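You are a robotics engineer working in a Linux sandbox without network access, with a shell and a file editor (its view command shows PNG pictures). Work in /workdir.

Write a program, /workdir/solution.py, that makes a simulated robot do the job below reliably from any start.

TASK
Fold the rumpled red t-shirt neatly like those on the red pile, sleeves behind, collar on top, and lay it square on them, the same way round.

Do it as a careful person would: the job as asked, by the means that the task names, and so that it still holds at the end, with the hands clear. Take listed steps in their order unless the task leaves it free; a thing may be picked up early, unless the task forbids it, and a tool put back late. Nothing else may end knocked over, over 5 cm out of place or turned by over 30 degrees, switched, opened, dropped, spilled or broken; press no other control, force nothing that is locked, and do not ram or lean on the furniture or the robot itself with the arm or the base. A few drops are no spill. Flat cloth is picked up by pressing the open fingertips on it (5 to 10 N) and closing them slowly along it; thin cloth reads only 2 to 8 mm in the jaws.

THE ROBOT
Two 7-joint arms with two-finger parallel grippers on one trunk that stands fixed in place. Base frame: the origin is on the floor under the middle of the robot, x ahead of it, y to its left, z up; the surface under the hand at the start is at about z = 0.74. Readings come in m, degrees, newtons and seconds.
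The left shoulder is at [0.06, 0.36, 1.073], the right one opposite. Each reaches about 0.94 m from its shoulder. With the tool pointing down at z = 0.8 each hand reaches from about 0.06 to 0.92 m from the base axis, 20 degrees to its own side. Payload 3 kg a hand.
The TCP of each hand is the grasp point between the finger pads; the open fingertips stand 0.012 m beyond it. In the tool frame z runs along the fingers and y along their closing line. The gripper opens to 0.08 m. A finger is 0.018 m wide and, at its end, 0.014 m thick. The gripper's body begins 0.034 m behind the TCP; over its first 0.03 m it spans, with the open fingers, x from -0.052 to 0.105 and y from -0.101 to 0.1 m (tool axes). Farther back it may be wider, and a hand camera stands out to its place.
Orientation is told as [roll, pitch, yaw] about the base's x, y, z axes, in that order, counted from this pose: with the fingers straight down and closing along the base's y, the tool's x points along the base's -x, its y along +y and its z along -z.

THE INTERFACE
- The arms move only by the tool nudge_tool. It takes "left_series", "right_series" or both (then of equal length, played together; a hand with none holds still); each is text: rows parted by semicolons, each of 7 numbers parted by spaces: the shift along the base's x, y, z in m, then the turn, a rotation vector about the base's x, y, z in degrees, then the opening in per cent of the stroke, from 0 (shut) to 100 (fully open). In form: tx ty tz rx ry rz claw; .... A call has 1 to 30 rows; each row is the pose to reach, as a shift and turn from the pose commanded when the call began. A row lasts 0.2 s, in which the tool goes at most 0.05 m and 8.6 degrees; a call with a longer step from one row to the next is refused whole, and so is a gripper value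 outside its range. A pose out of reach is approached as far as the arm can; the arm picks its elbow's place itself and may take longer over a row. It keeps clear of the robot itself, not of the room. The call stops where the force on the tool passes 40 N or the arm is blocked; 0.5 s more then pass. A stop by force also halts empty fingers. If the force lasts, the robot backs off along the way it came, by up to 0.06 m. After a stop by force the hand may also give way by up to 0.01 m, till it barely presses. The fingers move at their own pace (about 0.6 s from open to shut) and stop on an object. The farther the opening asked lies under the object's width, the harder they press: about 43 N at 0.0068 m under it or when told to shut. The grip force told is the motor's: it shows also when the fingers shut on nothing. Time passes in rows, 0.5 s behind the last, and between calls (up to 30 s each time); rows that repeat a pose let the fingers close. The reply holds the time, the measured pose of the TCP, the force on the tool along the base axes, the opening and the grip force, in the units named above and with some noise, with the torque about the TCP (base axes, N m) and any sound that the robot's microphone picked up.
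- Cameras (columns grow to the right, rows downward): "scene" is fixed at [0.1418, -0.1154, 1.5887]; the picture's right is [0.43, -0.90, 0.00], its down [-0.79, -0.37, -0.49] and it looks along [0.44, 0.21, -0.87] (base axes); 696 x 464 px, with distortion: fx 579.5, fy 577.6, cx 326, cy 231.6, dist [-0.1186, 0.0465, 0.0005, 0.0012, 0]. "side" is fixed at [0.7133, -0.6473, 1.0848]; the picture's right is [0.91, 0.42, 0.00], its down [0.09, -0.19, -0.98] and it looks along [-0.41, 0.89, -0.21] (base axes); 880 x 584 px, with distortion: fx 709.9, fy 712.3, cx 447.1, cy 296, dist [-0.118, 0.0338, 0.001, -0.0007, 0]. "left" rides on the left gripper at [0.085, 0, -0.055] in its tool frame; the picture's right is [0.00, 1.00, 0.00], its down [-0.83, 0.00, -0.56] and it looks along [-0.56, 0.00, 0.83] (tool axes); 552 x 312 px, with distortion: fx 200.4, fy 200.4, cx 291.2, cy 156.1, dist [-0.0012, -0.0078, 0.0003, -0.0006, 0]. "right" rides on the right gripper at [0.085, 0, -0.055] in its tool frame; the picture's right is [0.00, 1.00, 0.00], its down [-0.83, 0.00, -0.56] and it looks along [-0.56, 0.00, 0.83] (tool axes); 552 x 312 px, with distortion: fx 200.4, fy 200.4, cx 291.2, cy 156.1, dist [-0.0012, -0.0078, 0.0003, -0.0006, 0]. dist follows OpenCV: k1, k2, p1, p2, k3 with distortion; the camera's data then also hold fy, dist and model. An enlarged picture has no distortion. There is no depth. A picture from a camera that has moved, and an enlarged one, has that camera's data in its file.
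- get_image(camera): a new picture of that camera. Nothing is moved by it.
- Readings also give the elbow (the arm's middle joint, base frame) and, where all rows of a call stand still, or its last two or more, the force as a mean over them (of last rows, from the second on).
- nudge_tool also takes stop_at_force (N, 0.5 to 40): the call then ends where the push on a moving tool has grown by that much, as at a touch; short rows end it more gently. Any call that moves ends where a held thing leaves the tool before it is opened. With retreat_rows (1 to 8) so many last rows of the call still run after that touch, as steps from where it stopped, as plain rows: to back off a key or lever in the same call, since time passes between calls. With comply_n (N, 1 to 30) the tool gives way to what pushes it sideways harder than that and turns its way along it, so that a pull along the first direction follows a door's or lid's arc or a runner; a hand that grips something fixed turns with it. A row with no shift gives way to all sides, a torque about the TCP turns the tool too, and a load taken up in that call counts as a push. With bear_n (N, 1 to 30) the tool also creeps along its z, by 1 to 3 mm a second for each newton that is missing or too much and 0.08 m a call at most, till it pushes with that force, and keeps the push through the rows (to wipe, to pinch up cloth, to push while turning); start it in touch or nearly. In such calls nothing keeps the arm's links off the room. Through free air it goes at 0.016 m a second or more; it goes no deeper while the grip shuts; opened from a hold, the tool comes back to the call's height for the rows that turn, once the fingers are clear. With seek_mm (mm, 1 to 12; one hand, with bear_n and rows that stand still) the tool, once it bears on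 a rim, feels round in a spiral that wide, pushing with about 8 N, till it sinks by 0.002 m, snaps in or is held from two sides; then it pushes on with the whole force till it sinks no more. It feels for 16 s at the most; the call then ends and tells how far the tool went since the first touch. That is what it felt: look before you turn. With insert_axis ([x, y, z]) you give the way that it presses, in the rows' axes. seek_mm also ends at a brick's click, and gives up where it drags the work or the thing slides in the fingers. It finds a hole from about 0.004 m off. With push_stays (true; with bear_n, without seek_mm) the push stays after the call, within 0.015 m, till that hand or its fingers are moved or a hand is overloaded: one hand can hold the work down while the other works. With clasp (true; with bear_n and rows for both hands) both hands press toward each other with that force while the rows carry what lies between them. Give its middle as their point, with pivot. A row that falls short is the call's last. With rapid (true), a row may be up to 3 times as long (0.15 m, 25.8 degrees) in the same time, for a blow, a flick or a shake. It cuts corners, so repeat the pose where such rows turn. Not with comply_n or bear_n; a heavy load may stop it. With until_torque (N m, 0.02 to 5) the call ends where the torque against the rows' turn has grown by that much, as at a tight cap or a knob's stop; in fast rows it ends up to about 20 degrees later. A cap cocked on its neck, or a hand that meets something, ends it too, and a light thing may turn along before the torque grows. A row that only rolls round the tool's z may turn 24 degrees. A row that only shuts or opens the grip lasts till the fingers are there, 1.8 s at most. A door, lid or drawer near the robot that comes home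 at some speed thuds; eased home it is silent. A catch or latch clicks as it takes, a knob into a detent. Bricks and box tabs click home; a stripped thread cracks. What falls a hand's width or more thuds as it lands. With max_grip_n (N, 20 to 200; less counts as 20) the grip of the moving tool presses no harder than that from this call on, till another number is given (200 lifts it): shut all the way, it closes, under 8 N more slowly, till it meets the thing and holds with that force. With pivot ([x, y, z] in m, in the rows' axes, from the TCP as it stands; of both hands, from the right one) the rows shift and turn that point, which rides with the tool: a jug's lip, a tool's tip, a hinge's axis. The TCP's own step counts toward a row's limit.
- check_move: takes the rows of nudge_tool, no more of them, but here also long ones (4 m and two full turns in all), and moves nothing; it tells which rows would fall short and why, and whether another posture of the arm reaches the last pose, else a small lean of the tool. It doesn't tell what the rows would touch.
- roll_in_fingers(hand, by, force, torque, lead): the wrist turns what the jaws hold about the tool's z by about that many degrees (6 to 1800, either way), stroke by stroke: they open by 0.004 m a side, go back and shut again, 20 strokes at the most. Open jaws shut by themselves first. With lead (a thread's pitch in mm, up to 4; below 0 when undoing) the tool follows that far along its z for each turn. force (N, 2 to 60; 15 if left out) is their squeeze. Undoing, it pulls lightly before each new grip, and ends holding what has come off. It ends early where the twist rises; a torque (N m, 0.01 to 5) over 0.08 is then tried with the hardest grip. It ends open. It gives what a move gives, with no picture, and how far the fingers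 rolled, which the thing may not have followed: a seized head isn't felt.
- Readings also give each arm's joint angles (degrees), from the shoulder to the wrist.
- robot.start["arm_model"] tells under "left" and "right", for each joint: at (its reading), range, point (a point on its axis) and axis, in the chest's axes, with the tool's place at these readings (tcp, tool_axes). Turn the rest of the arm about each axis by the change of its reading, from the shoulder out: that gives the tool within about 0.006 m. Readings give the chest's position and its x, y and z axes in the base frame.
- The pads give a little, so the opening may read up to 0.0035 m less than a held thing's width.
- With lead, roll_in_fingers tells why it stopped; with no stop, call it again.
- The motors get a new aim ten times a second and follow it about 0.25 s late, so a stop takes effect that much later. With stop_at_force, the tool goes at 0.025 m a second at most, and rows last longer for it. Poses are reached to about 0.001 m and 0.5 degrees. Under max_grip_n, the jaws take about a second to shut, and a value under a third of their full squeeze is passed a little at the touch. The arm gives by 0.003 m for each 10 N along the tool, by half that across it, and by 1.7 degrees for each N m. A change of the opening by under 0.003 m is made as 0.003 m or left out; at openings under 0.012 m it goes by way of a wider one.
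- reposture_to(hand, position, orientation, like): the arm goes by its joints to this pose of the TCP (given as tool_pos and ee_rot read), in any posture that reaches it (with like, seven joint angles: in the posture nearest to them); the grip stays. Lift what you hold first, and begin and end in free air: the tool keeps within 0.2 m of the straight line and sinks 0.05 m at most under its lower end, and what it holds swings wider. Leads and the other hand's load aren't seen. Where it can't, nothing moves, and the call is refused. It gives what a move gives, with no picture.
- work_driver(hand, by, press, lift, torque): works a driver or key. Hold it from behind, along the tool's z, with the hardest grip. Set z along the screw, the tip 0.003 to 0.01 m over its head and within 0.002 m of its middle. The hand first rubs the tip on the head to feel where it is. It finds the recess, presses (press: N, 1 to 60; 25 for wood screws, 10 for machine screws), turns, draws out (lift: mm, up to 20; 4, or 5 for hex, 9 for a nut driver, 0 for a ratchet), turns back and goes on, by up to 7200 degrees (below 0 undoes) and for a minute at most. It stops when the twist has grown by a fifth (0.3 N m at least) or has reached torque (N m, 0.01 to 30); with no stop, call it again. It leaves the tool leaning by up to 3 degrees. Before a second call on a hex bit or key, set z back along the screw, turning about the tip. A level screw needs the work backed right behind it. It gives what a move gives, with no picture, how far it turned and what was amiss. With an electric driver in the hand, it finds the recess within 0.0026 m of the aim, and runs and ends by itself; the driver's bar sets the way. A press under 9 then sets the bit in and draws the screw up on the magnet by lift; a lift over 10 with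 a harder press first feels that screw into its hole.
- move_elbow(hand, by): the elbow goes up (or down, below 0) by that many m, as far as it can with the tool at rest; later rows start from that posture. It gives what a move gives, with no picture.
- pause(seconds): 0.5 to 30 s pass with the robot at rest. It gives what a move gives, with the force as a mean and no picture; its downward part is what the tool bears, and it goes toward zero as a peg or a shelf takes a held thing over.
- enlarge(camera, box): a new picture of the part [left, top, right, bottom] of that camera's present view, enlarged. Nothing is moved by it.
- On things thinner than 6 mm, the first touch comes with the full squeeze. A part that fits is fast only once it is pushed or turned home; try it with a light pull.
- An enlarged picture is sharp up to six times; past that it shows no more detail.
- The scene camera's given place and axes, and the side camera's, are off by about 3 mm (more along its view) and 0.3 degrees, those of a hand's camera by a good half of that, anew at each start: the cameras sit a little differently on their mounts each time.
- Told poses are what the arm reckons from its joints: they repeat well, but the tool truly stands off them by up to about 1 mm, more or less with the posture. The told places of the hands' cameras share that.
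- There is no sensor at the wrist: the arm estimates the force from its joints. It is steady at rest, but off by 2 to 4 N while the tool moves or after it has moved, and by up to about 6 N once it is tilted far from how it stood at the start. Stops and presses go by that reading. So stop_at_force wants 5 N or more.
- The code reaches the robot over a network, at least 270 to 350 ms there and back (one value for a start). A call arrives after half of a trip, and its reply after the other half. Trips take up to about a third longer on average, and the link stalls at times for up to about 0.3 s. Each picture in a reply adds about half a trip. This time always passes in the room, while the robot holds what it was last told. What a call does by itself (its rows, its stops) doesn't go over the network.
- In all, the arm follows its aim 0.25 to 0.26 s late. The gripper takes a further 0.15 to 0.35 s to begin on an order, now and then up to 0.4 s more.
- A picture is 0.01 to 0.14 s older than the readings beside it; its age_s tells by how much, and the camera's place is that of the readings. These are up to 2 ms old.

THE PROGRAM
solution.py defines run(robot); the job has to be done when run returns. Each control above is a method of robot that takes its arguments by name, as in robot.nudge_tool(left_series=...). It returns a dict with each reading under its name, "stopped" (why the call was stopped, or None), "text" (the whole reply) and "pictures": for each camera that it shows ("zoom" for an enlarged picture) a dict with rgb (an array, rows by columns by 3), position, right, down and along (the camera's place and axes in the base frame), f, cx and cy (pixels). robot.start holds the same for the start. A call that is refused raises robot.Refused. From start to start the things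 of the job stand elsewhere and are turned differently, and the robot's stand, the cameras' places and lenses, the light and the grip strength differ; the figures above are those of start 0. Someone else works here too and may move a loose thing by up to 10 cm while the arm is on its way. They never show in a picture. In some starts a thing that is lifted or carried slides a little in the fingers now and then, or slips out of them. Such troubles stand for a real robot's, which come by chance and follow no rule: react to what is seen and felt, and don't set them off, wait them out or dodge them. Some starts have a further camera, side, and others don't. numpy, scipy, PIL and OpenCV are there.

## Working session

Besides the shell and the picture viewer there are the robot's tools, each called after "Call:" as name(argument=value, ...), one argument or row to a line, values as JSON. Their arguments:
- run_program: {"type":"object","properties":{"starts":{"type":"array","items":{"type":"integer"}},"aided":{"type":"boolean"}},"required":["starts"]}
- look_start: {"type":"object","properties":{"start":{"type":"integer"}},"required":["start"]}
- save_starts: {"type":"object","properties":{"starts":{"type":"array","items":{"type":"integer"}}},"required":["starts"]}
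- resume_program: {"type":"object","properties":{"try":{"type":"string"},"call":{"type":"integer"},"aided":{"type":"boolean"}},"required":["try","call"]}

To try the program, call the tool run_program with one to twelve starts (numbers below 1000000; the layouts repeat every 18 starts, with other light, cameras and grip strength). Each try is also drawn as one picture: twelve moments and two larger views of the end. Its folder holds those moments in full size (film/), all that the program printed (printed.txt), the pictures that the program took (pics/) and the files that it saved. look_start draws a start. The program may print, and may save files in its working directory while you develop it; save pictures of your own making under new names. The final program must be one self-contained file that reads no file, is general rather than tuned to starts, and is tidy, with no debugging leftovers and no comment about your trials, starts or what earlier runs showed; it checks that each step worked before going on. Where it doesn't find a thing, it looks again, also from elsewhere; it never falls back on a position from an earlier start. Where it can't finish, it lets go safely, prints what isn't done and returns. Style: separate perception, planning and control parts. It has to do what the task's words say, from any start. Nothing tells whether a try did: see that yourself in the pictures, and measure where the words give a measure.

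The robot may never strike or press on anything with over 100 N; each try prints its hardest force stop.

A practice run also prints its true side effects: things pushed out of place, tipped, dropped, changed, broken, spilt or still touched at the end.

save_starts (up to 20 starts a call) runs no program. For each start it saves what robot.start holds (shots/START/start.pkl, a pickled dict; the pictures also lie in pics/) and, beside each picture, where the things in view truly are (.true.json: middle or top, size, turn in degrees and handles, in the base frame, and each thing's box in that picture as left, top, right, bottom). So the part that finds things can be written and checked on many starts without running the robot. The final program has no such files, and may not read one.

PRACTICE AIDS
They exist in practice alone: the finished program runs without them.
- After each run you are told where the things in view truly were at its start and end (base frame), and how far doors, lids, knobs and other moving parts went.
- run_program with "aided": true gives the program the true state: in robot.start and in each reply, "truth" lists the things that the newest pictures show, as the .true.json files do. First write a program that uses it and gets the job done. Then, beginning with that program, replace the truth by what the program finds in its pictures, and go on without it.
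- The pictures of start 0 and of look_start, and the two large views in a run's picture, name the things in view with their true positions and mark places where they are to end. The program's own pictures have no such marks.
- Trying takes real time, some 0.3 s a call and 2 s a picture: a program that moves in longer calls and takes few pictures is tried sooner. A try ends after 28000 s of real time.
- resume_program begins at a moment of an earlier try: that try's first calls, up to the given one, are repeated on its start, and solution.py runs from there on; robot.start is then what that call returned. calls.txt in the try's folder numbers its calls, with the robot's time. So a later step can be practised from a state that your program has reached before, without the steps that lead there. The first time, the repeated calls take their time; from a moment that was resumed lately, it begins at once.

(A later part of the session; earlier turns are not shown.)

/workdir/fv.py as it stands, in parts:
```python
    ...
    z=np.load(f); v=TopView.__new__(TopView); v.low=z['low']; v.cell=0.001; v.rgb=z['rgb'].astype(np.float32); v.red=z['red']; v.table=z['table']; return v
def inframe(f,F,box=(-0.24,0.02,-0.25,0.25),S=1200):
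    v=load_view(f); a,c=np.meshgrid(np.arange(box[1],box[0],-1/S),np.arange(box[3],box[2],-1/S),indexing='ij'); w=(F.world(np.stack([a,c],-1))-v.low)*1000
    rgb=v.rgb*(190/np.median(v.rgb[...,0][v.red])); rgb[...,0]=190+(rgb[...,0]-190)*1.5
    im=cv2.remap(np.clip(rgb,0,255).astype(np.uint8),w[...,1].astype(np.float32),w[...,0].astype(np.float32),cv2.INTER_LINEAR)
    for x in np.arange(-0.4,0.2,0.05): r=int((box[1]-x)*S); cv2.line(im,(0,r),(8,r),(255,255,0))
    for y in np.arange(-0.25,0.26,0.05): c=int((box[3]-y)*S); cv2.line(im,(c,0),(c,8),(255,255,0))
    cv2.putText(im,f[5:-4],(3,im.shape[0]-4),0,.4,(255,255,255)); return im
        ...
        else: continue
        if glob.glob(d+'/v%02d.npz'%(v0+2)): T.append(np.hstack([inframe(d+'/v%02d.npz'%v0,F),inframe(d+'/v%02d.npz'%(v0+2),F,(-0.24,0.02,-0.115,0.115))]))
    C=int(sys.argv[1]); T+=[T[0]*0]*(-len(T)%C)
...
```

View /workdir/view/a.png

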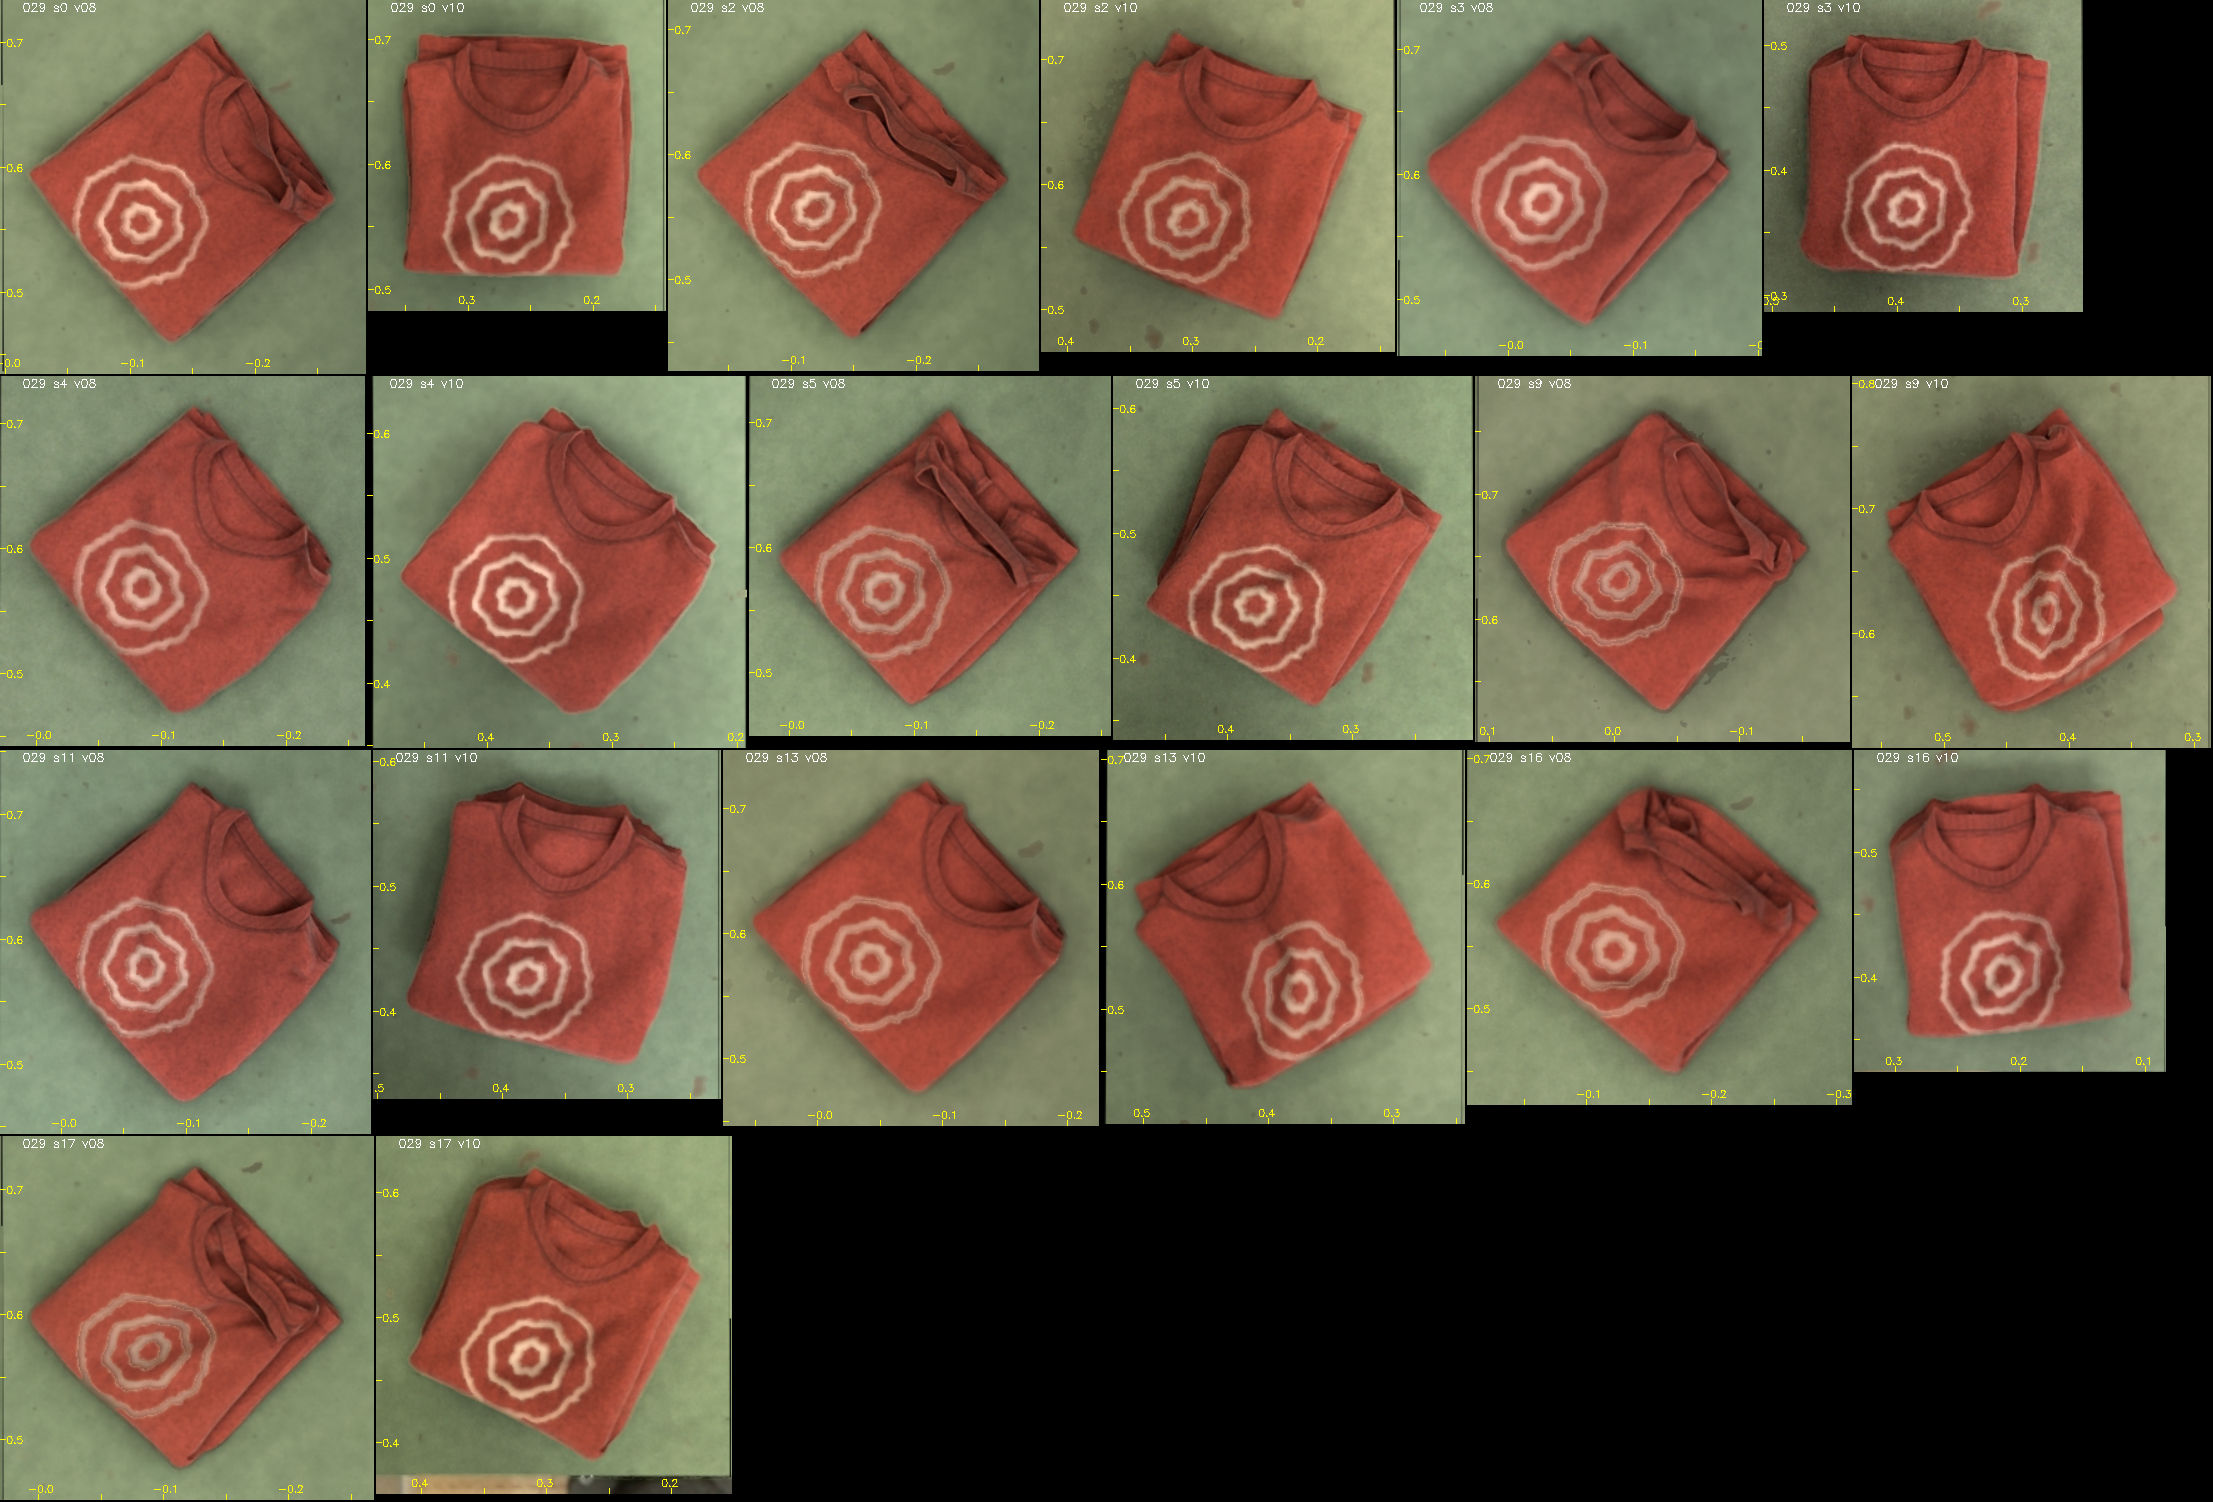

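```bash
cd /workdir && sed -i "s/if l.startswith('> find_flat F'): n=\[float(x) for x in re.findall(r'-?\[\\\\d.\]+',l)\]/if l.startswith('> find_body B'): n=[float(x) for x in re.findall(r'-?[\\\\d.]+',l)]/; s/box=(-0.24,0.02,-0.25,0.25),S=1200/box=(-0.40,0.02,-0.25,0.25),S=850/; s/(-0.24,0.02,-0.115,0.115)/(-0.40,0.02,-0.115,0.115)/" fv.py && python3 fv.py 3 029_start{0,2,3,4,5,7,9,11,17,13,16}; grep -E '^>|!!' runs/029_start12/log.txt | grep -v truth | cut -c1-170 | sed -n '10,20p'; grep -B3 -A3 'let_go' runs/029_start3/log.txt | cut -c1-150 | head -12; grep -E '^> (plan|find_b)|!!' runs/029_start7/log.txt | cut -c1-260 | sed -n '4,22p'
```

```text
> find_shoulders None
> find_cuff_and_hem t[C[(0.574 0.142) -174.2 -84.2] C[(0.395 -0.027) -64.6 25.4]]
> plan_side_hang M[{l:(0.564 0.135 0.758 -174.238 0.000 -0.000 42.000), r:(0.407 -0.030 0.758 25.416 13.548 6.438 42.000)} {l:l[(0.350 -0.025 1.210 -70.000 0.000 -0.000 0
> detail 4 G((0.636 -0.050) a0.095 p0.0)
> find_body None
> find_top t[408 0.5020]
> find_shoulders {-1:E[(0.708 0.132) 106.1], 1:E[(0.437 -0.028) 166.9]}
> plan_shoulder_hang M[{l:(0.710 0.126 0.758 -163.861 0.000 -0.000 42.000), r:(0.443 -0.030 0.758 75.608 3.728 14.529 42.000)} {l:l[(0.796 0.003 1.101 -135.000 15.748 -7.
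> detail 5 G((0.531 0.026) a0.105 p0.0)
> find_body None
> find_top None
[release/fold] t=118.0 real=452 
    l 0.495 0.112 0.853 | -45 10 -11 | F -2 1 -2 | gap 35.6 | el 0.23 0.35 1.35 | q -13 17 36 145 -27 8 2
    r 0.626 -0.131 0.853 | 135 -0 -0 | F 1 -1 -0 | gap 36.1 | el 0.27 -0.30 1.31 | q 13 29 10 114 -8 38 -108
[open/let_go] t=119.7 real=453 
    l 0.495 0.112 0.853 | -45 10 -11 | F -2 1 -2 | gap 47.6 | el 0.22 0.35 1.35 | q -13 18 36 145 -27 8 2
    r 0.626 -0.130 0.853 | 135 -0 -0 | F 1 -1 0 | gap 48.1 | el 0.27 -0.30 1.31 | q 13 29 10 114 -8 38 -108
[let_go/run] t=121.4 real=455 
    l 0.496 0.112 0.933 | -45 10 -11 | F -1 0 -0 | gap 47.6 | el 0.14 0.33 1.39 | q -41 2 70 146 9 19 -24
    r 0.626 -0.130 0.934 | 135 -0 -0 | F 0 -1 0 | gap 48.1 | el 0.24 -0.31 1.34 | q 12 20 11 113 -6 48 -109
[go] t=124.5 real=457 
> plan_shoulder_hang M[{l:(0.804 0.116 0.758 -175.503 2.492 0.196 42.000), r:(0.516 -0.048 0.758 65.655 6.183 13.666 42.000)} {l:l[(0.906 -0.035 1.101 -121.000 58.903 -27.485 0.000) (0.906 -0.035 1.061 -121.000 58.903 -27
> find_body B[F[(0.471 0.031) 149.6] t[] {1:0.2180, -1:0.2273}]
> plan_side_fold M[{l:(0.458 -0.207 0.758 -30.356 12.944 -7.581 42.000), r:(0.719 -0.275 0.758 149.644 0.000 0.000 42.000)} {l:l[(0.462 -0.199 0.790 -30.356 14.271 -17.559 0.000) (0.475 -0.178 0.817 -30.356 13.870 -14
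> find_body B[F[(0.466 0.025) 149.7] t[1] {1:0.0858, -1:0.2272}]
> plan_side_fold M[{l:(0.670 0.162 0.758 -30.333 12.947 -7.575 42.000), r:(0.825 -0.028 0.758 164.667 24.110 -6.611 42.000)} {l:l[(0.665 0.154 0.792 -30.333 12.947 -7.575 0.000) (0.651 0.131 0.822 -30.333 12.947 -7.57
    !! ['left hand out of reach, approached as far as the arm can: row 6 (row 6: the arm would meet the other arm; short by 0.018 m and 0.0 degrees)']
> find_body B[F[(0.473 0.032) 149.4] t[1] {1:0.0905, -1:0.2248}]
> plan_side_fold M[{l:(0.680 0.164 0.758 -30.610 12.910 -7.638 42.000), r:(0.821 -0.016 0.758 179.390 22.499 -0.240 42.000)} {l:l[(0.676 0.156 0.792 -30.610 12.910 -7.638 0.000) (0.662 0.133 0.821 -30.610 12.910 -7.63
    !! ['left hand out of reach, approached as far as the arm can: row 6 (row 6: the arm would meet the other arm; short by 0.018 m and 0.0 degrees)']
> find_body B[F[(0.480 0.043) 147.7] t[1] {1:0.0887, -1:0.2315}]
> plan_side_fold M[{l:(0.689 0.174 0.758 -32.303 12.678 -8.016 42.000), r:(0.830 -0.018 0.758 177.697 24.980 -1.005 42.000)} {l:l[(0.683 0.166 0.793 -32.303 12.678 -8.016 0.000) (0.669 0.143 0.823 -32.303 12.678 -8.01
    !! ['left hand out of reach, approached as far as the arm can: row 7 (row 7: the arm would meet the other arm; short by 0.02 m and 0.0 degrees)']
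> find_body B[F[(0.489 0.056) 146.4] t[1] {1:0.0886, -1:0.1629}]
> plan_side_fold M[{l:(0.666 0.127 0.758 -33.617 12.491 -8.305 42.000), r:(0.821 -0.003 0.758 176.383 24.950 -1.577 42.000)} {l:l[(0.663 0.123 0.775 -33.617 12.491 -8.305 0.000) (0.656 0.112 0.789 -33.617 12.491 -8.30
    !! ['left hand out of reach, approached as far as the arm can: row 1 (row 1: the arm would meet the other arm; short by 0.01 m and 0.0 degrees)']
> find_body B[F[(0.492 0.068) 146.1] t[1] {1:0.0874, -1:0.1585}]
> plan_side_fold M[{l:(0.700 0.106 0.758 -33.911 12.449 -8.368 42.000), r:(0.831 -0.003 0.758 191.089 24.533 4.808 42.000)} {l:l[(0.698 0.103 0.772 -33.911 12.449 -8.368 0.000) (0.692 0.094 0.785 -33.911 12.449 -8.368
> find_body B[F[(0.493 0.068) 146.1] t[1] {1:0.0875, -1:0.1584}]
> plan_side_fold M[{l:(0.700 0.106 0.758 -33.892 12.451 -8.364 42.000), r:(0.831 -0.003 0.758 191.108 24.532 4.816 42.000)} {l:l[(0.698 0.103 0.772 -33.892 12.451 -8.364 0.000) (0.692 0.094 0.785 -33.892 12.451 -8.364
```

View /workdir/view/a.png

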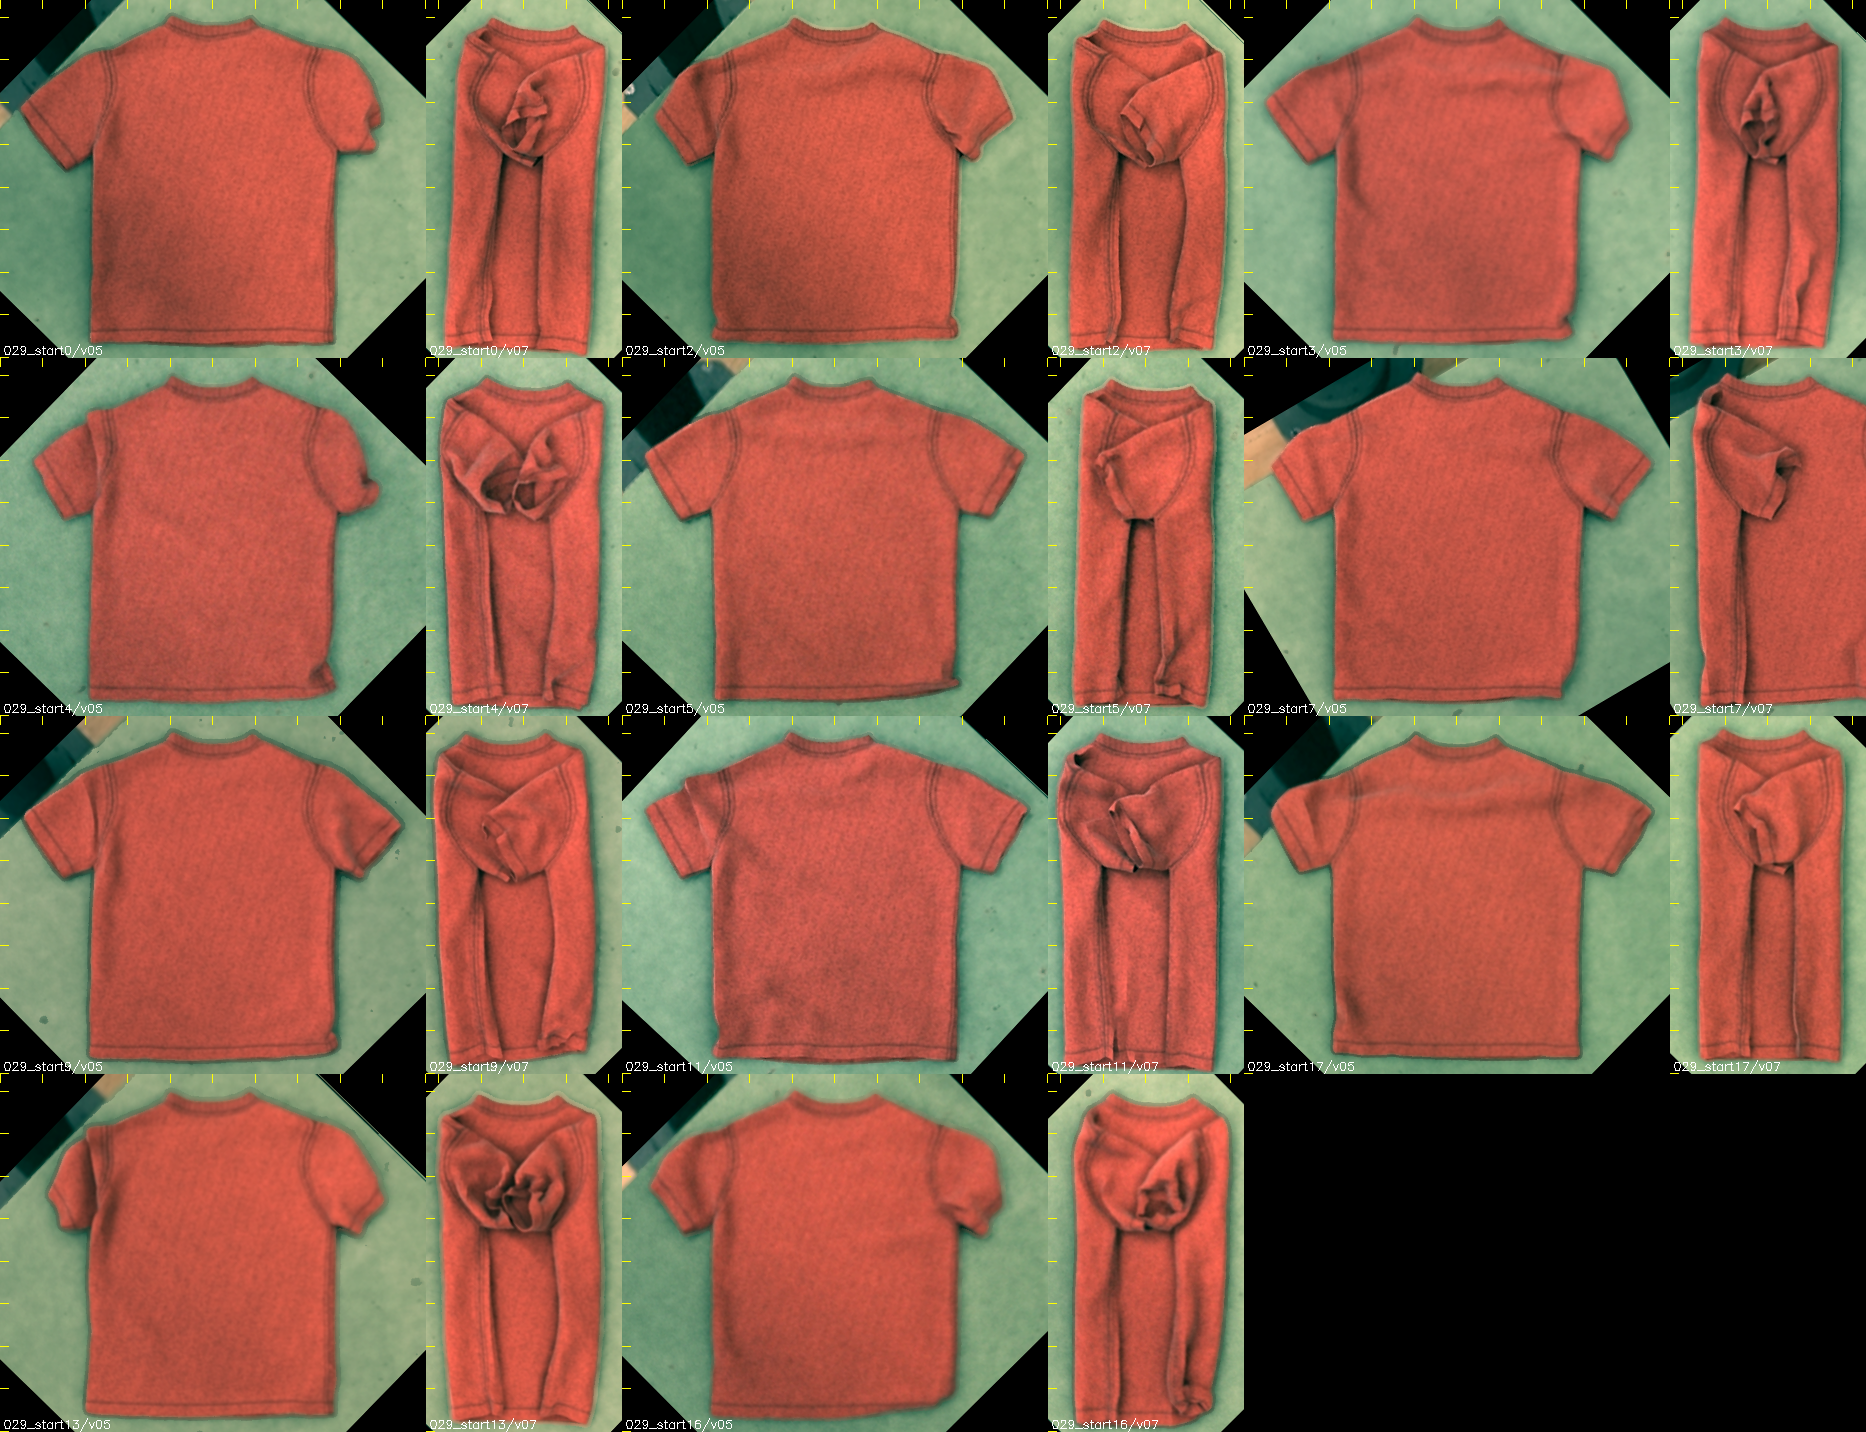

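```bash
cd /workdir && cat src/a_head.py src/b_see.py
```

```text
"""Fold a rumpled t-shirt and lay it on the pile of folded ones.

The shirt is hung up and laid out until it lies flat and face down. Its sides are then folded over its back, its
collar end over its hem, and the left hand carries the packet to the pile. A hand camera checks every step.

Lengths are in metres, angles in degrees, and places in the robot's base frame unless said otherwise.
"""
from collections import namedtuple
from itertools import permutations

import cv2
import numpy as np
from scipy import ndimage
from scipy.spatial import cKDTree
from scipy.spatial.transform import Rotation

TABLE_Z = 0.74
HANDS = ("left", "right")
SIDE = {"left": 1, "right": -1}
OTHER = {"left": "right", "right": "left"}


# ---------------------------------------------------------------------------------------------------------------------
# Geometry
# ---------------------------------------------------------------------------------------------------------------------

def unit(angle):
    return np.array([np.cos(np.radians(angle)), np.sin(np.radians(angle))])


def heading(vector):
    return np.degrees(np.arctan2(vector[1], vector[0]))


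def wrap(angle):
    return (angle + 180) % 360 - 180


def distance(a, b):
    return float(np.linalg.norm(np.subtract(a, b)))


def at(point, z):
    return np.array([point[0], point[1], z])


def sample(corners, step=0.004):
    """Evenly spaced points along a polyline."""
    corners = np.asarray(corners, float)
    along = np.r_[0, np.cumsum(np.linalg.norm(np.diff(corners, axis=0), axis=1))]
    marks = np.linspace(0, along[-1], max(2, round(along[-1] / step) + 1))
    return np.column_stack([np.interp(marks, along, column) for column in corners.T])


class Frame(namedtuple("Frame", "origin angle")):
    """A frame on the table: its first axis points along the angle, its second to the left of that."""

    @property
    def axes(self):
        return np.array([unit(self.angle), unit(self.angle + 90)])

    def world(self, local):
        return self.origin + np.asarray(local, float) @ self.axes

    def local(self, world):
        return (np.asarray(world, float) - self.origin) @ self.axes.T


# ---------------------------------------------------------------------------------------------------------------------
# Perception
# ---------------------------------------------------------------------------------------------------------------------

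# The flat shirt in its own frame: the origin lies between the two ends of the neck, the first axis points from the hem
# to the collar. Edges run anticlockwise.
LENGTH = 0.383
HALF_WIDTH = 0.145
SHOULDER = np.array([-0.038, 0.124])
NECK_EDGE = [(-0.038, -0.124), (-0.013, -0.060), (0, -0.049), (-0.008, -0.028), (-0.011, 0),
             (-0.008, 0.028), (0, 0.049), (-0.013, 0.060), (-0.038, 0.124)]
TOP_EDGE = [(-0.112, -0.222), *NECK_EDGE, (-0.112, 0.222)]

Edge = namedtuple("Edge", "point outward")
Corner = namedtuple("Corner", "point along inward")
Body = namedtuple("Body", "frame folded reach")
Packet = namedtuple("Packet", "frame length width overhang")
Site = namedtuple("Site", "near far right left")


def project(picture, points):
    """Pixels at which a picture shows the given points."""
    offset = points - np.asarray(picture["position"])
    depth = np.maximum(offset @ np.asarray(picture["along"]), 1e-3)
    x, y = offset @ np.asarray(picture["right"]) / depth, offset @ np.asarray(picture["down"]) / depth
    if picture.get("dist") is not None:
        k1, k2, p1, p2, k3 = picture["dist"]
        r2 = np.minimum(x * x + y * y, 3.0)
        gain = 1 + r2 * (k1 + r2 * (k2 + r2 * k3))
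        x, y = x * gain + 2 * p1 * x * y + p2 * (r2 + 2 * x * x), y * gain + p1 * (r2 + 2 * y * y) + 2 * p2 * x * y
    return np.stack([picture["cx"] + picture["f"] * x, picture["cy"] + picture.get("fy", picture["f"]) * y], axis=-1)


class TopView:
    """A level plane seen from straight above, with masks of red cloth and bare table. Rows run along x, columns
    along y. Where a picture shows neither cloth nor table, the next one fills in."""

    def __init__(self, pictures, z, low, high, cell=0.001):
        self.low, self.cell = np.asarray(low, float), cell
        x, y = np.meshgrid(*(np.arange(a, b, cell) for a, b in zip(low, high)), indexing="ij")
        plane = np.stack([x, y, np.full_like(x, z)], axis=-1)
        self.rgb = np.zeros(x.shape + (3,), np.float32)
        self.red, self.table = np.zeros(x.shape, bool), np.zeros(x.shape, bool)
        for picture in pictures:
            pixels = project(picture, plane).astype(np.float32)
            rgb = cv2.remap(np.asarray(picture["rgb"], np.float32), pixels, None, cv2.INTER_LINEAR)
            fresh = ~self.red & ~self.table & (rgb.sum(axis=2) > 0)
            red, table = self.classify(cv2.GaussianBlur(rgb, (0, 0), 1.0))
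            self.rgb[fresh] = rgb[fresh]
            self.red |= red & fresh
            self.table |= table & fresh

    @staticmethod
    def classify(rgb):
        r, g, b = np.moveaxis(rgb, -1, 0)
        red = (r > 1.45 * g) & (g - b < 0.36 * (r - b)) & (r > 20)
        table = (g > 1.02 * r) & (g > 1.08 * b) & (g > 20)
        return red, table

    def world(self, cells):
        return self.low + np.asarray(cells, float) * self.cell

    def read(self, layer, points):
        cells = np.moveaxis((np.asarray(points) - self.low) / self.cell, -1, 0)
        return ndimage.map_coordinates(np.asarray(layer, np.float32), cells.reshape(2, -1), order=1).reshape(cells.shape[1:])

    def garments(self, least_area=0.012):
        pale = ~self.table & (self.rgb[..., 1] > 1.3 * np.median(self.rgb[self.red, 1] if self.red.any() else 0))
        cloth = self.red | pale & ndimage.binary_closing(self.red, iterations=round(0.006 / self.cell))
        labels, _ = ndimage.label(ndimage.binary_fill_holes(ndimage.binary_opening(cloth, iterations=2)))
        areas = np.bincount(labels.ravel()) * self.cell ** 2
        return [Garment(self, labels == k) for k in np.flatnonzero(areas > least_area) if k > 0]


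class Garment:
    """One patch of red cloth in a top view. Its outline runs anticlockwise."""
    STEP = 0.002

    def __init__(self, view, mask):
        self.view, self.mask = view, mask
        self.area = mask.sum() * view.cell ** 2
        self.centre = view.world(np.argwhere(mask).mean(axis=0))
        contours, _ = cv2.findContours(mask.astype(np.uint8), cv2.RETR_EXTERNAL, cv2.CHAIN_APPROX_NONE)
        ring = view.world(max(contours, key=len)[:, 0, ::-1])
        if cv2.contourArea(ring.astype(np.float32), oriented=True) < 0:
            ring = ring[::-1]
        ring = ndimage.gaussian_filter1d(ring, 1.5, axis=0, mode="wrap")
        self.outline = sample(np.vstack([ring, ring[:1]]), self.STEP)[:-1]
        tangents = self.shifted(0.006) - self.shifted(-0.006)
        self.normals = tangents[:, ::-1] * (1, -1) / np.maximum(np.linalg.norm(tangents, axis=1), 1e-6)[:, None]
        ahead, behind = self.shifted(0.016) - self.outline, self.outline - self.shifted(-0.016)
        self.turn = wrap(heading(ahead.T) - heading(behind.T))
        self.tree = cKDTree(self.outline)

    def shifted(self, way):
        return np.roll(self.outline, -round(way / self.STEP), axis=0)

    def stretch(self, index, start, end):
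        """Indices of the outline from one way to another, counted from an index."""
        first, last = sorted((round(start / self.STEP), round(end / self.STEP)))
        return (index + np.arange(first, last + 1)) % len(self.outline)

    def edge_near(self, point):
        index = self.tree.query(point)[1]
        return Edge(self.outline[index], heading(self.normals[self.stretch(index, -0.008, 0.008)].mean(axis=0)))

    def bare_share(self):
        """The share of the outline that has bare table beside it."""
        return float(self.view.read(self.view.table, self.outline + 0.012 * self.normals).mean())

    def print_points(self):
        """Where the pale print shows."""
        r, g, _ = np.moveaxis(cv2.GaussianBlur(self.view.rgb, (0, 0), 1.0), -1, 0)
        inner = ndimage.binary_erosion(self.mask, iterations=round(0.006 / self.view.cell))
        pale = inner & (g > 0.62 * r) & (g > 1.45 * np.median(g[inner])) & ~self.view.table
        return self.view.world(np.argwhere(pale))

    def print_area(self):
        return len(self.print_points()) * self.view.cell ** 2

    def corners(self, least_turn=45):
        """Indices of the outline's sharp, convex corners."""
        peaks = self.turn == ndimage.maximum_filter1d(self.turn, 15, mode="wrap")
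        return np.flatnonzero(peaks & (self.turn > least_turn))

    def corner(self, index, sense):
        """A corner with the edge that leaves it anticlockwise (sense 1) or clockwise (sense -1)."""
        along = heading(self.shifted(0.035 * sense)[index] - self.shifted(0.006 * sense)[index])
        return Corner(self.outline[index], along, along + 90 * sense)

    def stitching(self):
        """For each point of the outline, how clearly a dark line of stitches runs beside it."""
        depths = np.arange(0.004, 0.0225, 0.001)
        shade = self.view.read(self.view.rgb[..., 0], self.outline[:, None] - self.normals[:, None] * depths[:, None])
        shade = ndimage.gaussian_filter(np.log(shade + 5), (2.0, 0.7), mode=("wrap", "nearest"))
        return (np.minimum(shade[:, :-8], shade[:, 8:]) - shade[:, 4:-4]).max(axis=1)

    def fit(self, edges, frames, keep=6):
        """Lay model edges on the outline, from several first guesses. Gives the best frame and its mean error."""
        parts = [sample(edge) for edge in edges]
        points = np.vstack(parts)
        normals = np.vstack([np.gradient(part, axis=0)[:, ::-1] * (1, -1) for part in parts])
        normals /= np.linalg.norm(normals, axis=1)[:, None]

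        def match(frame):
            placed = frame.world(points)
            gaps, index = self.tree.query(placed)
            facing = np.sum(self.normals[index] * (normals @ frame.axes), axis=1) > 0.4
            return placed, index, np.where(facing, gaps, np.maximum(gaps, 0.012))

        def error(frame):
            return float(np.minimum(match(frame)[2], 0.015).mean())

        def refine(frame):
            for scale in np.repeat([0.02, 0.01, 0.005], 4):
                placed, index, gaps = match(frame)
                normal, arm = self.normals[index], placed - frame.origin
                slopes = np.column_stack([normal, arm[:, 0] * normal[:, 1] - arm[:, 1] * normal[:, 0]])
                weighted = slopes.T / (1 + (gaps / scale) ** 2) ** 2
                offsets = np.sum((self.outline[index] - placed) * normal, axis=1)
                step = np.linalg.solve(weighted @ slopes + np.diag([0.1, 0.1, 0.001]), weighted @ offsets)
                frame = Frame(frame.origin + step[:2], wrap(frame.angle + np.degrees(step[2])))
            return frame

        best = min((refine(frame) for frame in sorted(frames, key=error)[:keep]), key=error)
        return best, error(best)

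    def neck_guesses(self):
        left, right = self.shifted(0.052)[::3], self.shifted(-0.052)[::3]
        return [Frame((a + b) / 2, heading(a - b) - 90) for a, b in zip(left, right)]


def find_body(shirt, half_width):
    """A shirt that lies straight at its full length, with its sides out or folded in to a width, or None."""
    def edges(folded):
        out = {side: half_width if side in folded else HALF_WIDTH for side in (1, -1)}
        return [[point for point in NECK_EDGE if -out[-1] < point[1] < out[1]],
                [(-LENGTH, out[1] - 0.015), (-LENGTH, 0.015 - out[-1])],
                *([(-0.19, side * out[side]), (-0.37, side * out[side])][::side] for side in (1, -1))]

    models = [()] if shirt.area > 0.103 else [(1,), (-1,)] if shirt.area > 0.079 else [(1, -1)]
    frame, error, folded = min(((*shirt.fit(edges(folded), shirt.neck_guesses()), folded) for folded in models),
                               key=lambda option: option[1])
    if error > 0.0055:
        return None
    if len(folded) == 1:
        frame, _ = shirt.fit([edge for k, edge in enumerate(edges(folded)) if k != (2 if folded == (1,) else 3)], [frame])
    across = frame.local(shirt.outline)[:, 1]
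    return Body(frame, folded, {side: (side * across).max() for side in (1, -1)})


def find_top(shirt):
    """The index and length of the stretch of outline from one sleeve's tip over the collar to the other's, or None."""
    model = sample(TOP_EDGE) @ (1, 1j)
    model -= model.mean()
    options = []
    for first, last in permutations(shirt.corners(35), 2):
        way = (last - first) % len(shirt.outline) * shirt.STEP
        if 0.42 < way < 0.58:
            top = shirt.outline[shirt.stretch(first, 0, way)] @ (1, 1j)
            top = top[np.linspace(0, len(top) - 1, len(model)).astype(int)]
            top -= top.mean()
            options.append((np.abs(top - model * np.exp(1j * np.angle(np.vdot(model, top)))).mean(), first, way))
    return min(options)[1:] if options and min(options)[0] < 0.0165 and shirt.area > 0.079 else None


def find_shoulders(shirt, body):
    """The edges by which the shirt hangs well, just beyond the seams of its sleeves, by side; or None."""
    if body:
        return {side: shirt.edge_near(body.frame.world(hanger() * (1, side))) for side in (1, -1)}
    top = find_top(shirt)
    if top is None:
        return None
    first, way = top
    inset = distance(hanger(), TOP_EDGE[-1])
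    return {-1: shirt.edge_near(shirt.shifted(inset)[first]), 1: shirt.edge_near(shirt.shifted(way - inset)[first])}


def hanger():
    return np.array(TOP_EDGE[-1]) + P['inset'] * unit(heading(SHOULDER - TOP_EDGE[-1]))


def find_cuff_and_hem(shirt):
    """A corner of a cuff and one of the hem, each with the way in which its stitched edge leaves it.

    Both are stitched stretches of the outline between two corners: a cuff is short and straight, the hem long."""
    corners, stitched, count = shirt.corners(), np.clip(shirt.stitching() / 0.05, 0, 1), len(shirt.outline)
    cuffs, hems = [], []
    for first, last in zip(corners, np.roll(corners, -1)):
        way = (last - first) % count * shirt.STEP
        if way < 0.05:
            continue
        chord = distance(shirt.outline[first], shirt.outline[last])
        evidence = stitched[shirt.stretch(first, 0.01, way - 0.01)].mean()
        ends = [(first, 1), (last, -1)]
        if way > 0.12:
            hems.append((evidence * min(way, 0.25), ends))
        else:
            square = sum(min(shirt.turn[index], 80) for index, _ in ends) / 160
            cuffs.append((0.3 * evidence + square + 4 * chord / way - 15 * abs(chord - 0.088), ends))
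    if not cuffs or not hems:
        return None
    cuff_ends, hem_ends = max(cuffs)[1], max(hems)[1]
    middle = np.mean([shirt.outline[index] for index, _ in cuff_ends], axis=0)
    cuff = max(cuff_ends, key=lambda end: distance(shirt.outline[end[0]], shirt.shifted(-0.04 * end[1])[end[0]]))
    hem = min(hem_ends, key=lambda end: distance(shirt.outline[end[0]], middle))
    return shirt.corner(*cuff), shirt.corner(*hem)


def measure_packet(garment):
    """A folded shirt that lies print up: its frame (from the middle of the fold towards the collar) and size."""
    ink = garment.print_points()
    if len(ink) * garment.view.cell ** 2 < 0.0004:
        return None
    centre, _, angle = cv2.minAreaRect(garment.outline.astype(np.float32))
    angle = min(angle + np.arange(0, 360, 90), key=lambda a: unit(a) @ (ink.mean(axis=0) - centre))
    frame = Frame(np.array(centre), angle)
    for _ in range(3):
        local, facing = frame.local(garment.outline), wrap(heading(garment.normals.T) - frame.angle)
        left, right, fold = (np.abs(wrap(facing - side)) < 25 for side in (90, -90, 180))
        if min(left.sum(), right.sum(), fold.sum()) < 10:
            return None
        twist = np.median(np.r_[facing[left] - 90, facing[right] + 90, wrap(facing[fold] - 180)])
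        high, low, back = np.median(local[left, 1]), np.median(local[right, 1]), np.median(local[fold, 0])
        frame = Frame(frame.world((back, (high + low) / 2)), wrap(frame.angle + twist))
    local = frame.local(garment.outline)
    return Packet(frame, local[:, 0].max(), high - low, np.abs(local[:, 1]).max() - (high - low) / 2)


def find_site(view, shirt, pile):
    """The clear part of the table round the shirt."""
    clear = view.table | ndimage.binary_dilation(shirt.mask, iterations=round(0.012 / view.cell))
    x, y = (view.low[k] + view.cell * np.arange(clear.shape[k]) for k in (0, 1))
    rows = clear[:, np.abs(y - shirt.centre[1]) < 0.25].mean(axis=1) > 0.6
    near, far = x[rows][[0, -1]]
    band = ndimage.binary_closing(clear, iterations=2)[(x > near + 0.03) & (x < near + 0.45)]
    blocked = y[band.mean(axis=0) < 0.9]
    right = max(blocked[blocked < min(shirt.centre[1], 0) - 0.1], default=-0.4)
    return Site(near, far, right, pile.outline[:, 1].min())
```

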